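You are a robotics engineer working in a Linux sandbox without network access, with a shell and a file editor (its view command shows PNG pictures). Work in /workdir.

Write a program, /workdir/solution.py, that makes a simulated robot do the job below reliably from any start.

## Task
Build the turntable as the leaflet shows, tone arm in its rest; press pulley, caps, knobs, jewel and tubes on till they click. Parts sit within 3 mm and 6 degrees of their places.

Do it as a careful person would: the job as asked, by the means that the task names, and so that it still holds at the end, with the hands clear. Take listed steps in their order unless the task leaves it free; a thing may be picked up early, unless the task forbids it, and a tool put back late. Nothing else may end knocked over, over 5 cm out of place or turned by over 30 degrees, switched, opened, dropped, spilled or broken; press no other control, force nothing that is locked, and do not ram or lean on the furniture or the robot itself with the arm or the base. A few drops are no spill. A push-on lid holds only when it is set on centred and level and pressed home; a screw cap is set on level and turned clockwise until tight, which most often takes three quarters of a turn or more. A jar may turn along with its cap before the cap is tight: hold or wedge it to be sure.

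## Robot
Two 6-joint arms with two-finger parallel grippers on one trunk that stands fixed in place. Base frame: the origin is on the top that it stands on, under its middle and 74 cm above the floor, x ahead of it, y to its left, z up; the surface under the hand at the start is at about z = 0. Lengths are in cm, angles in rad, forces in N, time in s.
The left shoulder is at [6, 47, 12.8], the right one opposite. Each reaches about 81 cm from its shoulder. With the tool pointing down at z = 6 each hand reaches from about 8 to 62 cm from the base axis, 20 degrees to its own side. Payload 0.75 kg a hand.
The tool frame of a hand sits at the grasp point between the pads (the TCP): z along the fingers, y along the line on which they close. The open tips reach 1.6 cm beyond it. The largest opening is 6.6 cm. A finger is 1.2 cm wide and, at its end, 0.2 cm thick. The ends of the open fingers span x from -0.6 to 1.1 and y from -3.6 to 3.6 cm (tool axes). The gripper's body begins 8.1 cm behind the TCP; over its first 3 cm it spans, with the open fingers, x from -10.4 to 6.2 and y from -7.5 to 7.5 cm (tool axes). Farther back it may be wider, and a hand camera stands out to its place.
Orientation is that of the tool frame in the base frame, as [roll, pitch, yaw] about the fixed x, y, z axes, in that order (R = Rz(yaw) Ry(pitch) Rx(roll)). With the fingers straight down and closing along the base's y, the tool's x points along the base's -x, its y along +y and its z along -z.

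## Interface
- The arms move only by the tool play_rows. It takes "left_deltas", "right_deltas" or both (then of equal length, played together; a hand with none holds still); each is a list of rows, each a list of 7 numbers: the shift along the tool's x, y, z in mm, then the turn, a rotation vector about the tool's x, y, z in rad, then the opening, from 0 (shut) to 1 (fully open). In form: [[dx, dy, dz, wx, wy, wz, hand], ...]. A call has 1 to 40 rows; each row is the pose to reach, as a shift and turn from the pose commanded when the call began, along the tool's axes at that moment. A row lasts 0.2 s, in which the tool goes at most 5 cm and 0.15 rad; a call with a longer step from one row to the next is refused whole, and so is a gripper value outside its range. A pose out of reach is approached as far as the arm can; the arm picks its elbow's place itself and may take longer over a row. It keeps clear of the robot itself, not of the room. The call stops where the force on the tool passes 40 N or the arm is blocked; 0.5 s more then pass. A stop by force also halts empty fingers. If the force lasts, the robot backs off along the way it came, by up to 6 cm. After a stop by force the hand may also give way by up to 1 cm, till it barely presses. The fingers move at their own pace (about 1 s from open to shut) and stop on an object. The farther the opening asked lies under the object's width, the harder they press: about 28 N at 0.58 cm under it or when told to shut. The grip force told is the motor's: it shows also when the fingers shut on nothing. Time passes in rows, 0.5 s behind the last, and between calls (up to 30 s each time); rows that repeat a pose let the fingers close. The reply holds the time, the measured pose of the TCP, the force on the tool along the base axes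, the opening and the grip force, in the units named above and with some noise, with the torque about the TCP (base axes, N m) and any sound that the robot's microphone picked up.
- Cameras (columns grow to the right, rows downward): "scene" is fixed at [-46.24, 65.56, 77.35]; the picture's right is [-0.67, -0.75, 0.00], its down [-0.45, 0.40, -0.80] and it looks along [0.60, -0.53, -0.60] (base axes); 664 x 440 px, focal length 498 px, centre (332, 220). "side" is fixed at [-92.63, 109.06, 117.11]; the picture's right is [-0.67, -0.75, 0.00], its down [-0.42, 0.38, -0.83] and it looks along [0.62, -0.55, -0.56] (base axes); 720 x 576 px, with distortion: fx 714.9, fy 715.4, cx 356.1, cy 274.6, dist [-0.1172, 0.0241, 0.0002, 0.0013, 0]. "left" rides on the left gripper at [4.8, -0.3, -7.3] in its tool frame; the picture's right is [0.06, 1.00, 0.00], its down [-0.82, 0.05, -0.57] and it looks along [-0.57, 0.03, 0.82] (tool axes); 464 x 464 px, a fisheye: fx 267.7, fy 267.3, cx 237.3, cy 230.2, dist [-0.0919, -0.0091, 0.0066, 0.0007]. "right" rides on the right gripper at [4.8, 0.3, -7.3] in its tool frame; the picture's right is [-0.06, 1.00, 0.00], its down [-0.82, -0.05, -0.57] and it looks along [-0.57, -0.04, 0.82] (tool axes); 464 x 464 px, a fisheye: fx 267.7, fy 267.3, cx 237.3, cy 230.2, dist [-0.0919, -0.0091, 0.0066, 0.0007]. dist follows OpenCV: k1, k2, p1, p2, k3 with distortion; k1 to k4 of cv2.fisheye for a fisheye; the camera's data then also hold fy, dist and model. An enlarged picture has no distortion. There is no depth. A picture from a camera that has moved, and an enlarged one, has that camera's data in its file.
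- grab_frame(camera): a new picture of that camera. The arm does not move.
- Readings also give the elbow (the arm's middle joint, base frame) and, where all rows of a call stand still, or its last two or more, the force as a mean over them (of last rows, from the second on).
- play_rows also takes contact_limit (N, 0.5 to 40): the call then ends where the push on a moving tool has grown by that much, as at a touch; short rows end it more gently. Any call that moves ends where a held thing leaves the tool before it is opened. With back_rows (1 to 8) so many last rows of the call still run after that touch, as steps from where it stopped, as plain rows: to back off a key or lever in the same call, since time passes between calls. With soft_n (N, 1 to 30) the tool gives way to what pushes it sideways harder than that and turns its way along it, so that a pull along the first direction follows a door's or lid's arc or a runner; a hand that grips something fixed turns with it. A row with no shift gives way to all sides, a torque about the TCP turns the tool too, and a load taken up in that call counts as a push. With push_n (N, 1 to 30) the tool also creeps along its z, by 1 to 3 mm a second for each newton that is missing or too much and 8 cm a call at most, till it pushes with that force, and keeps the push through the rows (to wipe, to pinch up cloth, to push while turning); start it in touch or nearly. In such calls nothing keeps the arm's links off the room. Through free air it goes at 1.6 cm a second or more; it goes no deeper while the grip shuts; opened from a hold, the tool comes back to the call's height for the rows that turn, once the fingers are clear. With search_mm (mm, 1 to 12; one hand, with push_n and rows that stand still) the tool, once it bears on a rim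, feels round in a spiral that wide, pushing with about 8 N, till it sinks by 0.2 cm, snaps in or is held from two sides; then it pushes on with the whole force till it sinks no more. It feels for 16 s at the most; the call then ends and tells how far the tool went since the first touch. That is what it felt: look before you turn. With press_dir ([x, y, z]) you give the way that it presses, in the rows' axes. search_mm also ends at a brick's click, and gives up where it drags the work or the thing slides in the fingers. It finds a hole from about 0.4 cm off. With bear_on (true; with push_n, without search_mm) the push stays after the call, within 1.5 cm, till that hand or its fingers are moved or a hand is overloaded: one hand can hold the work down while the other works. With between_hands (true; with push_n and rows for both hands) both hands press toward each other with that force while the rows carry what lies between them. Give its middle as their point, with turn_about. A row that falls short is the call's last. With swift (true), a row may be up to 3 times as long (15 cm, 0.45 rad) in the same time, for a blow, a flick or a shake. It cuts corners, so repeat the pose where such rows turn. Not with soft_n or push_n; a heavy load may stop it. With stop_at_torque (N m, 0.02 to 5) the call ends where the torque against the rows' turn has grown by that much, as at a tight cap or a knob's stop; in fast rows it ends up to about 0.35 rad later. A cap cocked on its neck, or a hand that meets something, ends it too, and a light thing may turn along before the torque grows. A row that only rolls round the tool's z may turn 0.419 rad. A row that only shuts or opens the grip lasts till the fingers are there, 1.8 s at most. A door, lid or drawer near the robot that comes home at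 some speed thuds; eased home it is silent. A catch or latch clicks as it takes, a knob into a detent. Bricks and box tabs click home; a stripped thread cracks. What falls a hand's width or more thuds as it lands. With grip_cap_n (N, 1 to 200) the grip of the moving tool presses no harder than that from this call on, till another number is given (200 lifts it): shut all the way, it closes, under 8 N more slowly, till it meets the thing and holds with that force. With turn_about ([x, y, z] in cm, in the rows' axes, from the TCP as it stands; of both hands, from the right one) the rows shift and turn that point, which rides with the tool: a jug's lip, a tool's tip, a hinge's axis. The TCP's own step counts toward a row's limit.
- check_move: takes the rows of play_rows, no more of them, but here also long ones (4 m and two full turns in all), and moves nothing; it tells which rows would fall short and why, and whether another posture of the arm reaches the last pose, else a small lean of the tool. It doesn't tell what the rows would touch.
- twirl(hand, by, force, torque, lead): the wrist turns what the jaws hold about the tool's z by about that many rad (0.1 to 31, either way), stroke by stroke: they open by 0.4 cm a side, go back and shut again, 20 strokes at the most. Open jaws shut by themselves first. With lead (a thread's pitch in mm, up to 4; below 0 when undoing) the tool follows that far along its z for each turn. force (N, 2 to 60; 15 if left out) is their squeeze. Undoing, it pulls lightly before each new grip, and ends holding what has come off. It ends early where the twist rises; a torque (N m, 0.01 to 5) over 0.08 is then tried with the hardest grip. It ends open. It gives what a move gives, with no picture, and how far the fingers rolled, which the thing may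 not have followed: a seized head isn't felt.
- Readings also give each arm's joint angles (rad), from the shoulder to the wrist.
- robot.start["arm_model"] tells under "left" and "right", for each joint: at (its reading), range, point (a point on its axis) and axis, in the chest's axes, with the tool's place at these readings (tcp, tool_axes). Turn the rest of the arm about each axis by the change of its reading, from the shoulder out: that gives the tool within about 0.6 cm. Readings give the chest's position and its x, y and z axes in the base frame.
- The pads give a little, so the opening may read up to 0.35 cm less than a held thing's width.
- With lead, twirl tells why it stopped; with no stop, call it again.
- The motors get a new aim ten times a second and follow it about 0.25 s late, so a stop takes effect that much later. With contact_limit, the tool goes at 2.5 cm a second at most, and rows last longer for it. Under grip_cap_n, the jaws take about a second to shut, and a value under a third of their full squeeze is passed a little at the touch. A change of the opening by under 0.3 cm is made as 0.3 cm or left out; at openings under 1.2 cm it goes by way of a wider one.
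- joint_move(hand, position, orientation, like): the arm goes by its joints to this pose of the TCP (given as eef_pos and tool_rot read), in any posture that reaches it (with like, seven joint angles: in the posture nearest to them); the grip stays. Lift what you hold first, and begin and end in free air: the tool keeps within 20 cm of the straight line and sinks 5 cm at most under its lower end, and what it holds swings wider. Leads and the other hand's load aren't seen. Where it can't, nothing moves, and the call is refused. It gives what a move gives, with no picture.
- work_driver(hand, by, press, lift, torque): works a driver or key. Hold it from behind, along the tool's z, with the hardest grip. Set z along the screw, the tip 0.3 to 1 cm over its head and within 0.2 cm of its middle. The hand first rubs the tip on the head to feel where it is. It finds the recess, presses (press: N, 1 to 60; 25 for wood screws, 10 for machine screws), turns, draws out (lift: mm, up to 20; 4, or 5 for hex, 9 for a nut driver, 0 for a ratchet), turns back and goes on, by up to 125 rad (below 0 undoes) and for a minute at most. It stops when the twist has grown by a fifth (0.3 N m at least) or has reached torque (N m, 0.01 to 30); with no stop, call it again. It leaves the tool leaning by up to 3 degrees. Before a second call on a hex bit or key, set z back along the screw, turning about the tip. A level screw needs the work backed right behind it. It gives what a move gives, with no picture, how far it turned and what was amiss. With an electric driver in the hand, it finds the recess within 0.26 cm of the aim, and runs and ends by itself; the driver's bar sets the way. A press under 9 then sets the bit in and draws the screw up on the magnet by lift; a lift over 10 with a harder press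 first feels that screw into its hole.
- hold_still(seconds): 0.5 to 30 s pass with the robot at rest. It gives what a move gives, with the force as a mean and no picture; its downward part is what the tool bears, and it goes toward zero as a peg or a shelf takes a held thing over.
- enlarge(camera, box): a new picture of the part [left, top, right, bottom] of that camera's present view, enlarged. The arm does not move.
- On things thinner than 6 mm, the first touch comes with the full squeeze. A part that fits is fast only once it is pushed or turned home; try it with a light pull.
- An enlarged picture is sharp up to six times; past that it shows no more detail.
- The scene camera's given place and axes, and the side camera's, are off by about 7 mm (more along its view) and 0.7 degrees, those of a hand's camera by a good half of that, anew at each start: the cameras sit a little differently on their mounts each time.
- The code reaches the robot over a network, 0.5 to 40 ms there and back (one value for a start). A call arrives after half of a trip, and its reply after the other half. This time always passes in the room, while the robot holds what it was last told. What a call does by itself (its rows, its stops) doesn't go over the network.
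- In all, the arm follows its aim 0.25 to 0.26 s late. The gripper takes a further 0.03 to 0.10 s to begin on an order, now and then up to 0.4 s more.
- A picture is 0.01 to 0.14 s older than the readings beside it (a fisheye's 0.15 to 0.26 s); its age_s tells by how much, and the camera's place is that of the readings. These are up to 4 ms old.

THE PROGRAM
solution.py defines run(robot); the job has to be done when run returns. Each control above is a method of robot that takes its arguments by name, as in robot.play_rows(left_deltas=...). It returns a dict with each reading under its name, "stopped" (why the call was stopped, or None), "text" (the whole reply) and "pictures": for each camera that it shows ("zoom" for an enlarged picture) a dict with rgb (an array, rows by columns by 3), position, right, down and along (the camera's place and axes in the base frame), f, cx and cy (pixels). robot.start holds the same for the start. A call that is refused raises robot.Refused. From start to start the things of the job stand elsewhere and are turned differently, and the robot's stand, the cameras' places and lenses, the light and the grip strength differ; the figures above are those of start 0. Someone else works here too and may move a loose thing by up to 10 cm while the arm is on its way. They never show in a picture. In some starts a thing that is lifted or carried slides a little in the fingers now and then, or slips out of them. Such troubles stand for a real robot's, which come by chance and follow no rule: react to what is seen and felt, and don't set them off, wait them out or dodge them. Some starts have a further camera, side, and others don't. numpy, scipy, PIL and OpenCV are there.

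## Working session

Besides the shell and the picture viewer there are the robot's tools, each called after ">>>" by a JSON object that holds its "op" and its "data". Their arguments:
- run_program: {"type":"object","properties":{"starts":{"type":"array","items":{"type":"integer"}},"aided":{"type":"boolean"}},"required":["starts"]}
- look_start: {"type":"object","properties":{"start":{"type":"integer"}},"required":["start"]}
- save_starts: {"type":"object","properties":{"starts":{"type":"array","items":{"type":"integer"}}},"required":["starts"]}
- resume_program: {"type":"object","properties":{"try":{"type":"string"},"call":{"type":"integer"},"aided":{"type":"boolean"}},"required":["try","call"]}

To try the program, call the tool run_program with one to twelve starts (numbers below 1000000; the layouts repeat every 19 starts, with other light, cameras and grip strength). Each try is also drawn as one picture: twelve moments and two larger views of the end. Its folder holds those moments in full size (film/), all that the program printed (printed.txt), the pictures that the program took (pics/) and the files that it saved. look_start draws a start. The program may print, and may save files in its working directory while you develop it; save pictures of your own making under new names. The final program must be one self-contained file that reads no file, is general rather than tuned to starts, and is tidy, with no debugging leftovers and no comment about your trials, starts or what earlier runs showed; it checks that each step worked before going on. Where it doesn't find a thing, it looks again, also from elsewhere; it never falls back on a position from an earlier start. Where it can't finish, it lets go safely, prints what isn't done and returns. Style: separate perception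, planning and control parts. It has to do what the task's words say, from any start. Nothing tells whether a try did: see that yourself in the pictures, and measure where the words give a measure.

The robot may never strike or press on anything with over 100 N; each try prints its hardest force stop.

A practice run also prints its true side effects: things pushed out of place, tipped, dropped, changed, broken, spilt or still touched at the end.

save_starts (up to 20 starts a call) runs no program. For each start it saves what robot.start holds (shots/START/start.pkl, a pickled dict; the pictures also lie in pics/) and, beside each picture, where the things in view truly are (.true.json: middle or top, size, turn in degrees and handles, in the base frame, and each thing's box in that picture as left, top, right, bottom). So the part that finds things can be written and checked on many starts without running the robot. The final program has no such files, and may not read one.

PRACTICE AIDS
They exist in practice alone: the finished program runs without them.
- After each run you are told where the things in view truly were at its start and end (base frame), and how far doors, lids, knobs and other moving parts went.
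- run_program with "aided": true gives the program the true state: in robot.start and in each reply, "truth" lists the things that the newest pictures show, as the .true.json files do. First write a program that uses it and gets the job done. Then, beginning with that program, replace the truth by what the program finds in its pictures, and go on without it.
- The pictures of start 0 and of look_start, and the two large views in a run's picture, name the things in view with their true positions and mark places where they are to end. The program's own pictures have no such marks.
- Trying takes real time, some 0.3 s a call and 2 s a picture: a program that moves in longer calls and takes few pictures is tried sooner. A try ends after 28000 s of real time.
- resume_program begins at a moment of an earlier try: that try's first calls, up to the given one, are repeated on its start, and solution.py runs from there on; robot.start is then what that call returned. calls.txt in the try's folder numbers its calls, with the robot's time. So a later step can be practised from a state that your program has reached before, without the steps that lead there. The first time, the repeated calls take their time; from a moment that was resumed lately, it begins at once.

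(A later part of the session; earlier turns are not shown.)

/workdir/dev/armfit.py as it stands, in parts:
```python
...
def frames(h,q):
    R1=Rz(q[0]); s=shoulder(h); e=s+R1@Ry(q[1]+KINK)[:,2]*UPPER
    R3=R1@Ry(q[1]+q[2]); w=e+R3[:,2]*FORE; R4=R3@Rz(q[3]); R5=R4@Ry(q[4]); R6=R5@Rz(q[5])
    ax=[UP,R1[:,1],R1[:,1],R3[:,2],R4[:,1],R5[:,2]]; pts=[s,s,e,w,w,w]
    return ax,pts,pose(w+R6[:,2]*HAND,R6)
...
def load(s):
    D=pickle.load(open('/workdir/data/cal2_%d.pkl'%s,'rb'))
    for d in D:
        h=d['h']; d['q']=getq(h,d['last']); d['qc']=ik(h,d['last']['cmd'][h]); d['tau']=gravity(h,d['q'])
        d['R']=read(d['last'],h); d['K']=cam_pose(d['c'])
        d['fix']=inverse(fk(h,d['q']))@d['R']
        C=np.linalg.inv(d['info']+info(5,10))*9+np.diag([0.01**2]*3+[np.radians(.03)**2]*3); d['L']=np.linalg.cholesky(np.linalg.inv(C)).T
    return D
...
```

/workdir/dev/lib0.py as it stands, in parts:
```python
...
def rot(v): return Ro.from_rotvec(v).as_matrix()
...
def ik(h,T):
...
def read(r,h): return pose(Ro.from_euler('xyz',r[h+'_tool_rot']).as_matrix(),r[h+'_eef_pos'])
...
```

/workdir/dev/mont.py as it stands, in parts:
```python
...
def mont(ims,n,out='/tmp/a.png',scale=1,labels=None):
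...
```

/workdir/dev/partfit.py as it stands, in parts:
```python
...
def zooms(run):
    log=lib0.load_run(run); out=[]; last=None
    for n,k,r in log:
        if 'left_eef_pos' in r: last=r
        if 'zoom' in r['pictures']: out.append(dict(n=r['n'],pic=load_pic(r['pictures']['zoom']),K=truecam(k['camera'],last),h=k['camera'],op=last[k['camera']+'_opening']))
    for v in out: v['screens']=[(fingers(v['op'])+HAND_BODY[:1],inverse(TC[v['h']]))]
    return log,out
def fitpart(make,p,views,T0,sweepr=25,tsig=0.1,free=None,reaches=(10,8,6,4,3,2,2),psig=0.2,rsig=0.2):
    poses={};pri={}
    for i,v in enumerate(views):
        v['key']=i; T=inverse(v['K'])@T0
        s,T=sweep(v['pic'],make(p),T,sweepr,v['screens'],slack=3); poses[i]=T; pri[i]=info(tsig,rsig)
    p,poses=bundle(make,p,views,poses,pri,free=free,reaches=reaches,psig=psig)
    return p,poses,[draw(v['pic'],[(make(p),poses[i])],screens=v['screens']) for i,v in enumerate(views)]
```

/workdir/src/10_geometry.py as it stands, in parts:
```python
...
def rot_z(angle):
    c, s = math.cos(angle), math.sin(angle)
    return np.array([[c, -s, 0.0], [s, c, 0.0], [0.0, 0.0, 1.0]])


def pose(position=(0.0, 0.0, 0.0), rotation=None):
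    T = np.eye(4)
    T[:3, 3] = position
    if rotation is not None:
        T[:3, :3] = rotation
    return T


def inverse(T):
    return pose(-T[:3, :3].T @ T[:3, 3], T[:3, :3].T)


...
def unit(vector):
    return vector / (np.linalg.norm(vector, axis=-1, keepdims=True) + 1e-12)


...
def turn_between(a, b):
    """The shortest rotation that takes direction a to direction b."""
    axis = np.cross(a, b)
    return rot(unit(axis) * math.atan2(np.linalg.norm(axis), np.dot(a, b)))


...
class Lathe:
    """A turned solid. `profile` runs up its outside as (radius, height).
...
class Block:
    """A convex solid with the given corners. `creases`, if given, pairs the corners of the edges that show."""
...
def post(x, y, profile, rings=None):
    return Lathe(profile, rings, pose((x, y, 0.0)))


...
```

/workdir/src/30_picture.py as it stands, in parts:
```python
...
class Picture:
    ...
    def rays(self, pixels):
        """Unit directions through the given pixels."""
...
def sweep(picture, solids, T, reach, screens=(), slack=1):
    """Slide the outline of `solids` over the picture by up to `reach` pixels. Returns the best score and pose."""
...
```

View /tmp/a.png

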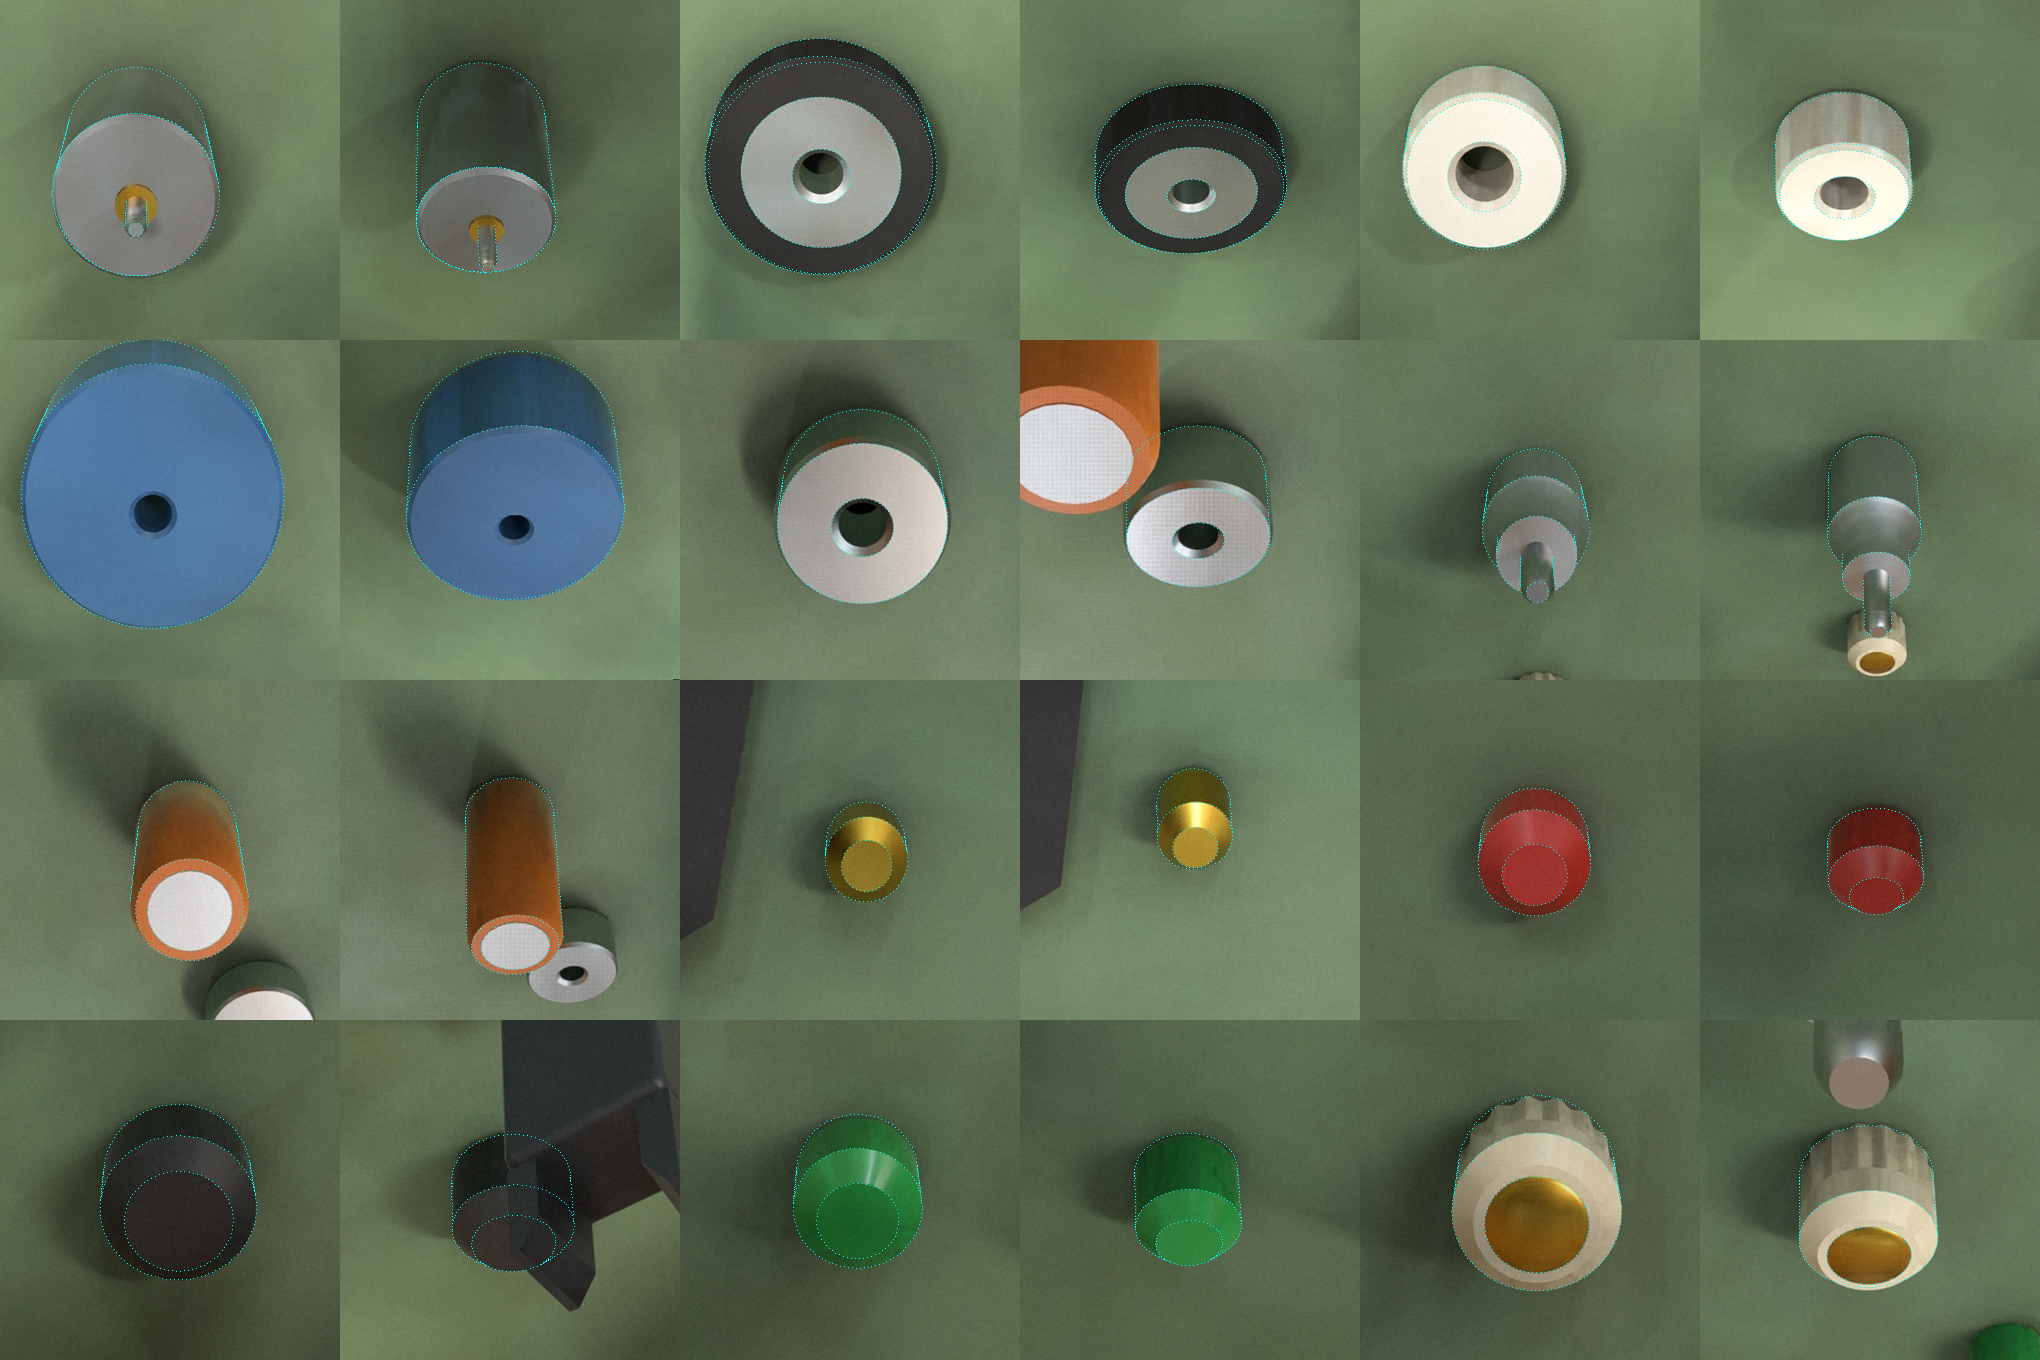

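```bash
cd /workdir && cat > /tmp/f2.py <<'EOF'
exec(open('/workdir/dev/partfit.py').read())
log,Z=zooms('/workdir/runs/008_start1')
S=[v for v in Z if 50<v['n']<92 or v['n']>187]
print([v['n'] for v in S])
mont([v['pic'].rgb[...,::-1].clip(0,255).astype(np.uint8) for v in S],4,labels=[v['n'] for v in S])
im=cv2.imread('/tmp/a.png'); cv2.imwrite('/tmp/a.png',(255*(im/255.)**0.7).astype(np.uint8))
EOF
python3 /tmp/f2.py
```

```text
Traceback (most recent call last):
  File "/tmp/f2.py", line 2, in <module>
    log,Z=zooms('/workdir/runs/008_start1')
          ~~~~~^^^^^^^^^^^^^^^^^^^^^^^^^^^^
  File "<string>", line 15, in zooms
  File "<string>", line 9, in truecam
  File "<string>", line 4, in getq
  File "/workdir/dev/lib0.py", line 32, in read
    def read(r,h): return pose(Ro.from_euler('xyz',r[h+'_tool_rot']).as_matrix(),r[h+'_eef_pos'])
                                                   ~^^^^^^^^^^^^^^^
KeyError: 'scene_tool_rot'
```

View /tmp/a.png

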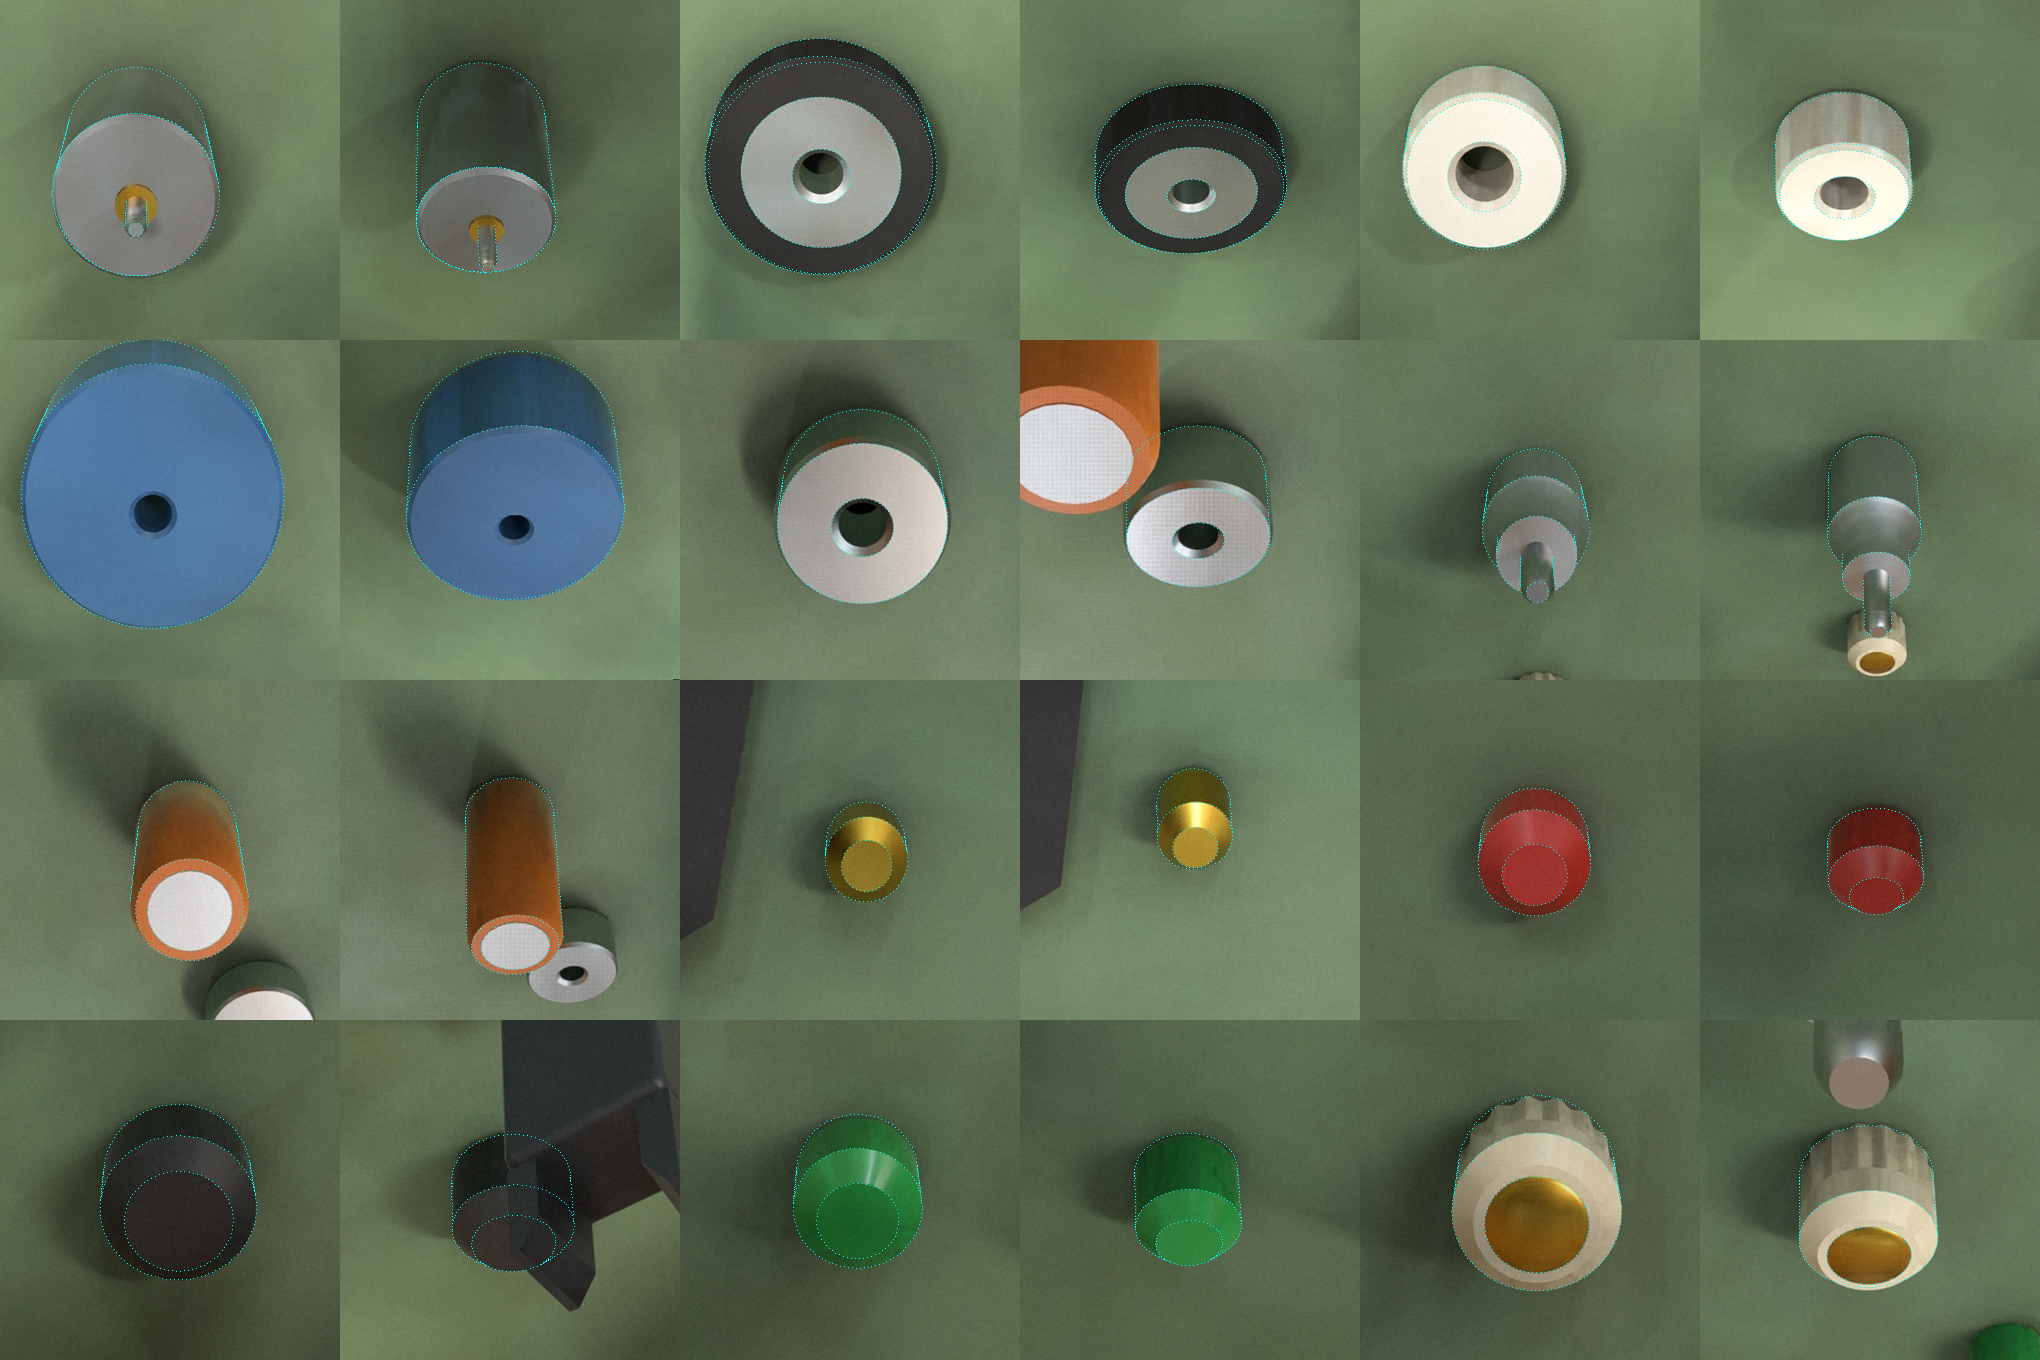

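```bash
cd /workdir && sed -i "s/if 'zoom' in r\['pictures'\]: out/if 'zoom' in r['pictures'] and k['camera'] in TC: out/" dev/partfit.py && python3 /tmp/f2.py
```

```text
[54, 59, 64, 69, 74, 79, 84, 89, 190, 195]
```

View /tmp/a.png

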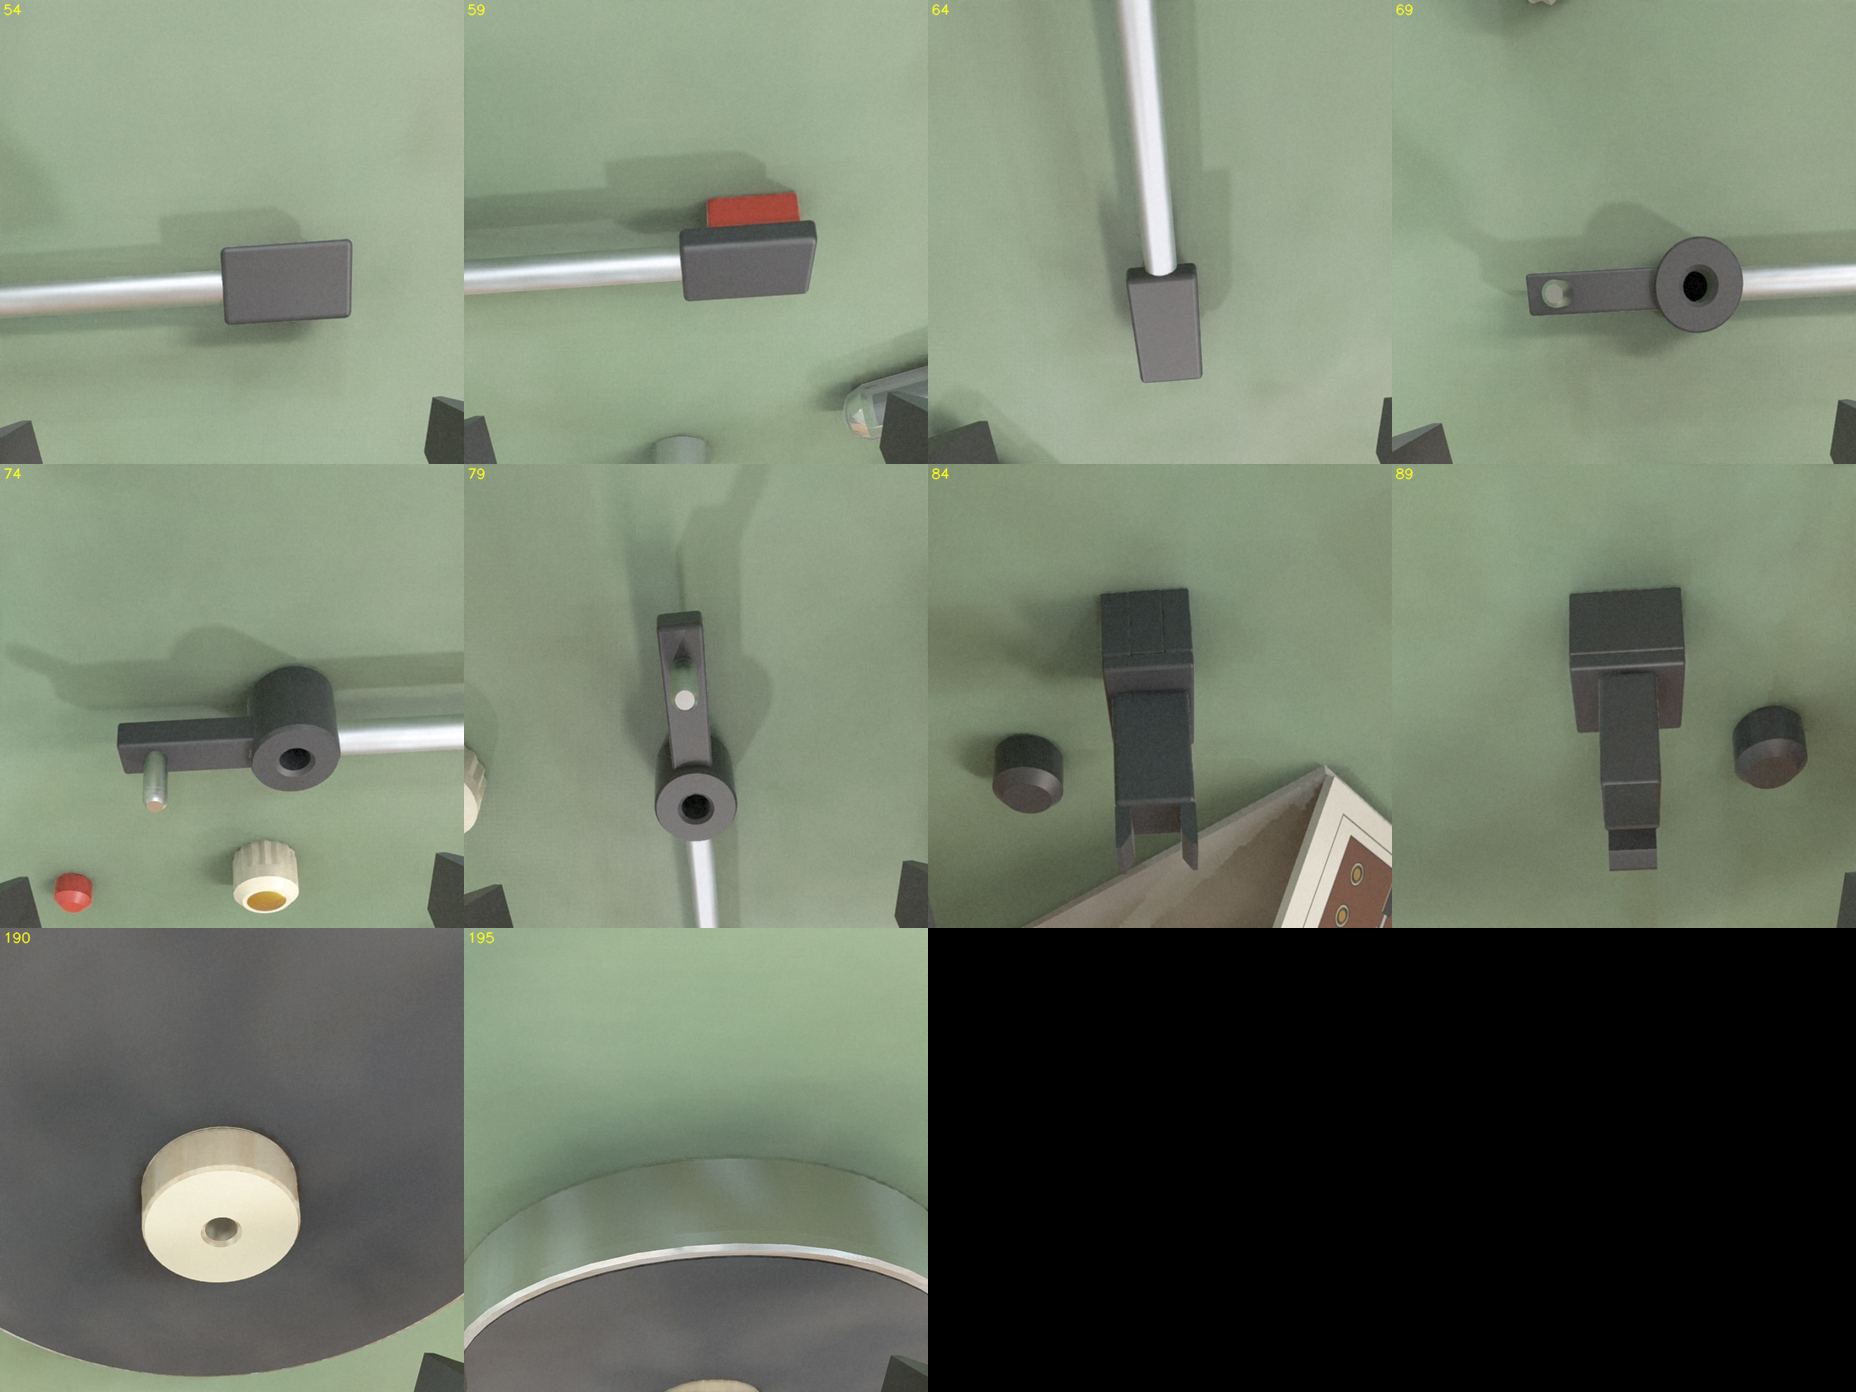

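```bash
cd /workdir && cat > /tmp/f2.py <<'EOF'
exec(open('/workdir/dev/partfit.py').read())
log,Z=zooms('/workdir/runs/008_start1'); log6,Z6=zooms('/workdir/runs/006_start1')
tr={t['name']:t for t in log[0][2]['truth']}
def arm(p,a=None):
    globals().update({'_'+k:v for k,v in p.items()})
    along=pose((0,0,_rz),rot([np.pi/2,0,0]))
    return [Lathe([(_r,0),(_r,_h)],[(_r,0.02),(_r,_h),(_o,_h)]),
      box((-_tw,_tw),(0.85,_tl),(_t0,_t1)), post(0,_py,[(_pr,_t1),(_pr,_pt-.2),(_ptr,_pt)],[(_ptr,_pt)]),
      Lathe([(_rr,1.0),(_rr,_s0)],[],along), box((-_sw,_sw),(-_s1,-_s0),(_sz0,_sz1)), box((-_cw,_cw),(-_c1,-_c0),(0,_sz0))]
p=dict(r=1.05,h=2.2,o=.48,tw=.5,tl=4.3,t0=.7,t1=1.5,py=3.5,pr=.3,pt=3.1,ptr=.2,rz=1.1,rr=.4,s0=12.2,s1=15.2,sw=.9,sz0=.8,sz1=1.5,cw=.6,c0=12.8,c1=14.9)
t=tr['tone arm']; V=[v for v in Z if 50<v['n']<80]; ims=[]
for flip in (0,np.pi):
    R=rot_z(np.radians(t['yaw'])+flip); T0=pose(np.array([*t['centre'][:2],0])+R@[0,5.45,0],R)
    s=np.mean([sweep(v['pic'],arm(p),inverse(v['K'])@T0,20,v['screens'],slack=3)[0] for v in V]); print(flip,s)
    if flip==0 or s>best[0]: best=(s,T0)
T0=best[1]
p,poses,im=fitpart(arm,p,V,T0,reaches=(14,12,10,8,6,4,3,2,2),tsig=.07); ims+=im
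print([((v['K']@poses[k])[:3,3]-T0[:3,3]).round(2) for k,v in enumerate(V)])
def rest(p,a=None):
    globals().update({'_'+k:v for k,v in p.items()})
    return [box((-_bx,_bx),(-_by,_by),(0,_bh)),box((-_px,_px),(-_py,_py),(_bh,_ph))]+[Block([(s*x,y,z) for y in(-_py,_py) for x,z in((_fi,_ph),(_px,_ph),(_px,_t),(_ft,_t),(_fi,_fz))]) for s in(1,-1)]
p=dict(bx=.95,by=1.2,bh=2.0,px=.78,py=.6,ph=4.7,fi=.48,ft=.7,fz=5.3,t=5.8)
t=tr['arm rest']; T0=pose([*t['centre'][:2],0],rot_z(np.radians(t['yaw']))); V=[v for v in Z if 80<v['n']<92]+Z6[12:14]
p,poses,im=fitpart(rest,p,V,T0,tsig=.07); ims+=im
def platter(p,a=None):
    globals().update({'_'+k:v for k,v in p.items()})
    return [Lathe([(_r,0),(_r,_h-_c),(_r-_c,_h),(_hr,_h),(_hr,_t-.08),(_hr-.08,_t)],[(_r,0.05),(_r,_h-_c),(_m,_h),(_hr,_h),(_hr,_t-.08),(_o,_t)])]
p=dict(r=9,h=2.2,c=.1,m=8.8,hr=1.9,t=3.8,o=.495)
t=tr['platter']; T0=pose([*t['centre'][:2],0]); V=[v for v in Z if v['n']>187]+Z6[8:10]
p,poses,im=fitpart(platter,p,V,T0,tsig=.07); ims+=im
def tube(p,a=None):
    globals().update({'_'+k:v for k,v in p.items()})
    return [Lathe([(_r-_c,0),(_r,_c*2),(_r,_b),(_g,_b),(_g,_s),(_d,_dz),(_e,_t)],[(_r-_c,0),(_r,_b)])]
p=dict(r=1.1,c=.1,b=1.6,g=1.1,s=4.5,d=.8,dz=5.1,e=.3,t=5.5)
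V=Z6[30:32]; v=V[0]
def hit(v,u,z):
    d=v['K'][:3,:3]@v['pic'].rays(np.array(u,float)); return v['K'][:3,3]+d*(z-v['K'][2,3])/d[2]
a=hit(v,[(1200-836)/.9,(1432-1254)/.9],1.1); b=hit(v,[(915-836)/.9,(1402-1254)/.9],1.1); print(a,b,np.linalg.norm(a-b))
T0=pose(a,turn_between(UP,unit(b-a)))
p,poses,im=fitpart(tube,p,V,T0,tsig=.07,rsig=1); ims+=im
mont(ims,4)
EOF
python3 /tmp/f2.py
```

```text
0 0.661774521328154
3.141592653589793 0.3548293784172218
r=1.065(5) h=1.954(20) o=0.468(8) tw=0.500(4) tl=4.312(14) t0=0.892(24) t1=1.579(22) py=3.440(14) pr=0.302(7) pt=3.029(29) ptr=0.201(8) rz=1.354(22) rr=0.267(3) s0=12.098(39) s1=15.274(41) sw=0.863(5) sz0=1.032(29) sz1=1.620(28) cw=0.753(29) c0=12.779(41) c1=14.952(42)
[array([ 0.02, -0.1 ,  0.11]), array([-0.11, -0.26,  0.12]), array([-0.18, -0.05, -0.05]), array([-0.01,  0.06, -0.01]), array([-0.21,  0.13, -0.11]), array([-0.14,  0.04,  0.02])]
bx=0.937(4) by=1.199(4) bh=2.054(11) px=0.796(4) py=0.560(5) ph=4.819(17) fi=0.502(6) ft=0.802(7) fz=5.517(19) t=5.835(18)
r=9.032(26) h=2.299(49) c=0.100(16) m=8.737(23) hr=1.902(8) t=3.516(48) o=0.492(10)
[ 27.672 -22.248   1.1  ] [ 30.773 -26.819   1.1  ] 5.52359460209455
r=1.094(7) c=0.062(24) b=1.609(14) g=1.056(6) s=4.381(42) d=0.760(80) dz=5.083(184) e=0.300(199) t=5.500(199)
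```

View /tmp/a.png

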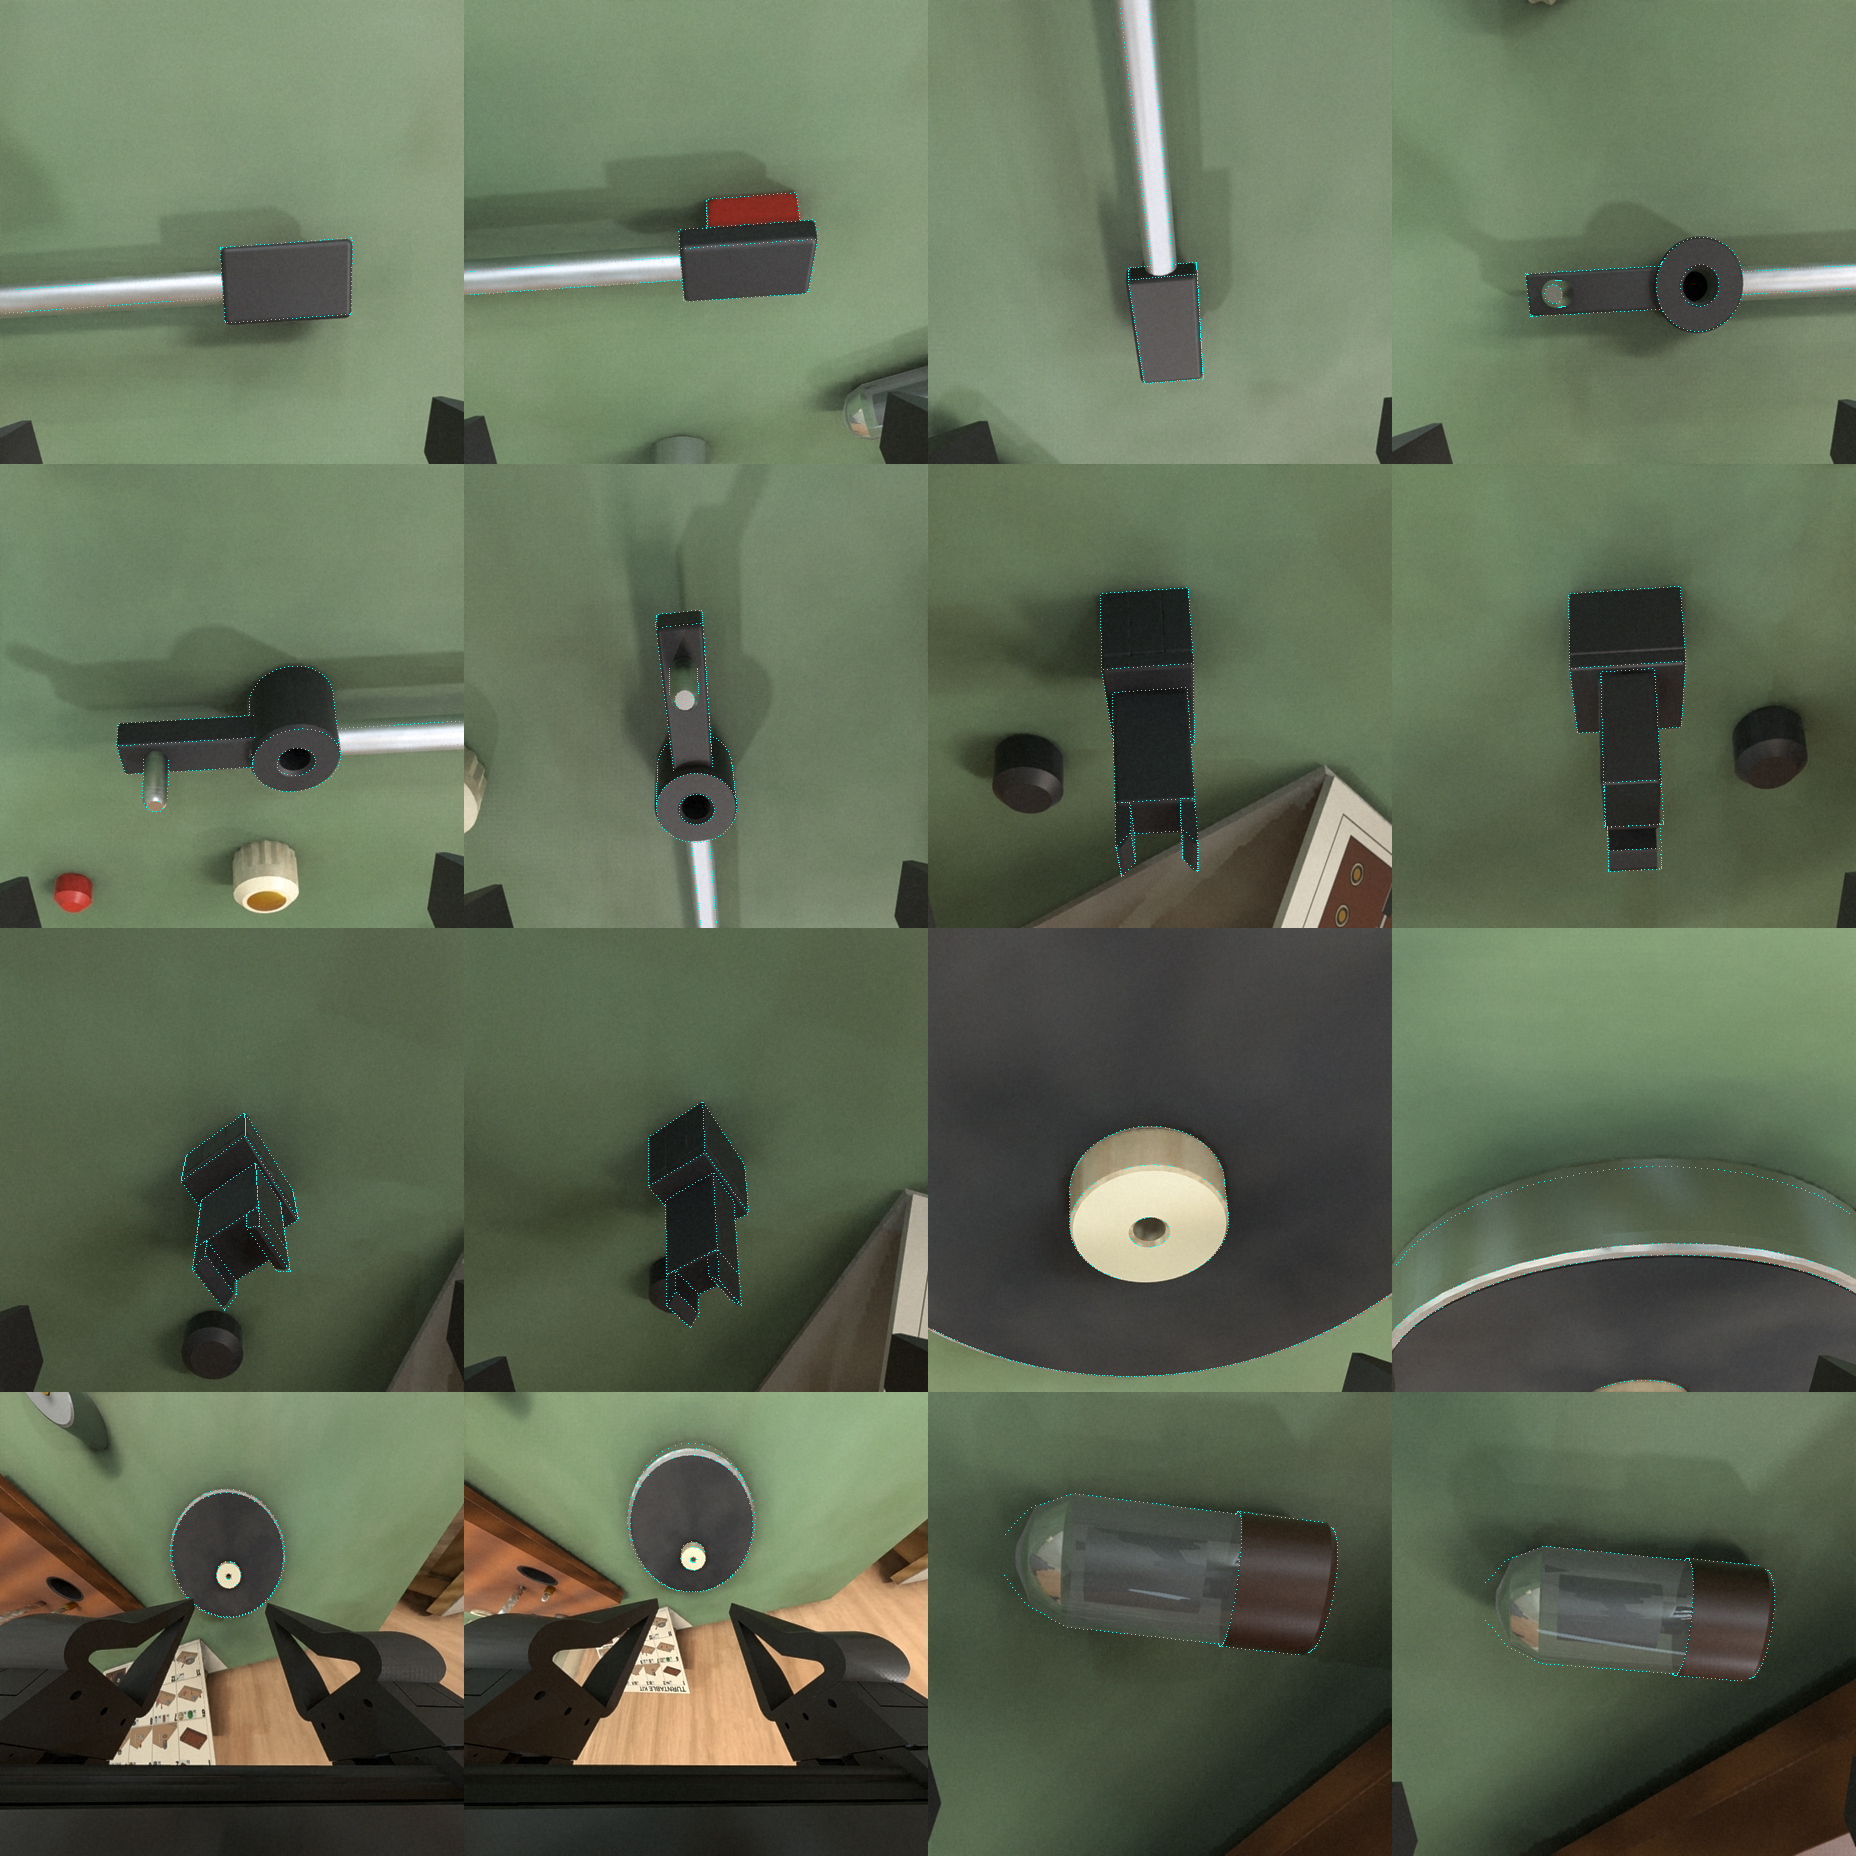

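```bash
cd /workdir && cat > /tmp/f3.py <<'EOF'
exec(open('/workdir/dev/armfit.py').read())
for s in (1,14):
  D=load(s)
  for h in ('left','right'):
    E=[];TAU=[];G=[];DQ=[];prev=None
    for d in D:
        if d['h']!=h: continue
        q=ik(h,d['R']); ax,pts,T=frames(h,q); F=np.array(d['last'][h+'_contact_force']); M=np.array(d['last'][h+'_wrist_torque'])
        TAU.append([a@(np.cross((T[:3,3]-p)/100,F)+M) for a,p in zip(ax,pts)]); E.append(d['qc']-q); G.append(d['tau']); DQ.append(q-prev if prev is not None else q*0); prev=q
    E,TAU,G,DQ=map(np.array,(E,TAU,G,DQ)); print(s,h)
    for j in range(6):
        A=np.c_[TAU[:,j],G[:,j] if j in(1,2,3,4) else 0*G[:,j],np.ones(len(E))]; x=np.linalg.lstsq(A[40:],np.degrees(E[40:,j]),rcond=None)[0]; x=np.linalg.lstsq(A,np.degrees(E[:,j]),rcond=None)[0]
        print('  j',j,'lag deg = %.3f*tau + %.3f*grav + %.3f'%tuple(x),'rms %.3f'%(np.degrees(E[:,j])-A@x).std(),'of %.3f'%np.degrees(E[:,j]).std(),'tau sd %.2f'%TAU[:,j].std())
EOF
python3 /tmp/f3.py
```

```text
1 left
  j 0 lag deg = -0.333*tau + 0.000*grav + -0.061 rms 0.217 of 0.239 tau sd 0.30
  j 1 lag deg = 0.456*tau + -0.127*grav + -0.376 rms 0.530 of 0.672 tau sd 0.84
  j 2 lag deg = -0.171*tau + 0.815*grav + -4.015 rms 0.366 of 0.597 tau sd 2.59
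  j 3 lag deg = 0.010*tau + -1.286*grav + 0.061 rms 0.116 of 0.158 tau sd 0.16
  j 4 lag deg = 0.014*tau + -1.456*grav + -0.018 rms 0.273 of 0.295 tau sd 1.86
  j 5 lag deg = -3.896*tau + 0.000*grav + -0.036 rms 0.153 of 0.345 tau sd 0.08
1 right
  j 0 lag deg = -0.260*tau + 0.000*grav + -0.027 rms 0.226 of 0.247 tau sd 0.38
  j 1 lag deg = 0.177*tau + -0.118*grav + -0.231 rms 0.662 of 0.697 tau sd 0.76
  j 2 lag deg = -0.196*tau + 0.703*grav + -3.601 rms 0.272 of 0.525 tau sd 2.12
  j 3 lag deg = 0.074*tau + -1.479*grav + -0.036 rms 0.125 of 0.236 tau sd 0.17
  j 4 lag deg = 0.087*tau + -1.132*grav + 0.032 rms 0.194 of 0.266 tau sd 1.55
  j 5 lag deg = -3.411*tau + 0.000*grav + 0.061 rms 0.174 of 0.350 tau sd 0.09
14 left
  j 0 lag deg = -0.364*tau + 0.000*grav + -0.067 rms 0.271 of 0.302 tau sd 0.36
  j 1 lag deg = 0.341*tau + -0.115*grav + -0.262 rms 0.542 of 0.630 tau sd 0.80
  j 2 lag deg = -0.163*tau + 0.568*grav + -3.186 rms 0.314 of 0.499 tau sd 2.31
  j 3 lag deg = -0.003*tau + -1.644*grav + 0.075 rms 0.146 of 0.233 tau sd 0.15
  j 4 lag deg = -0.006*tau + -1.881*grav + 0.236 rms 0.252 of 0.315 tau sd 1.70
  j 5 lag deg = -2.957*tau + 0.000*grav + 0.070 rms 0.218 of 0.295 tau sd 0.07
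14 right
  j 0 lag deg = -0.488*tau + 0.000*grav + 0.002 rms 0.271 of 0.336 tau sd 0.41
  j 1 lag deg = 0.400*tau + -0.154*grav + -0.107 rms 0.552 of 0.707 tau sd 0.92
  j 2 lag deg = -0.191*tau + 0.816*grav + -4.103 rms 0.244 of 0.593 tau sd 2.67
  j 3 lag deg = -0.066*tau + -1.214*grav + -0.111 rms 0.151 of 0.209 tau sd 0.22
  j 4 lag deg = 0.053*tau + -0.938*grav + 0.055 rms 0.182 of 0.237 tau sd 1.89
  j 5 lag deg = -3.848*tau + 0.000*grav + 0.017 rms 0.183 of 0.405 tau sd 0.09
```

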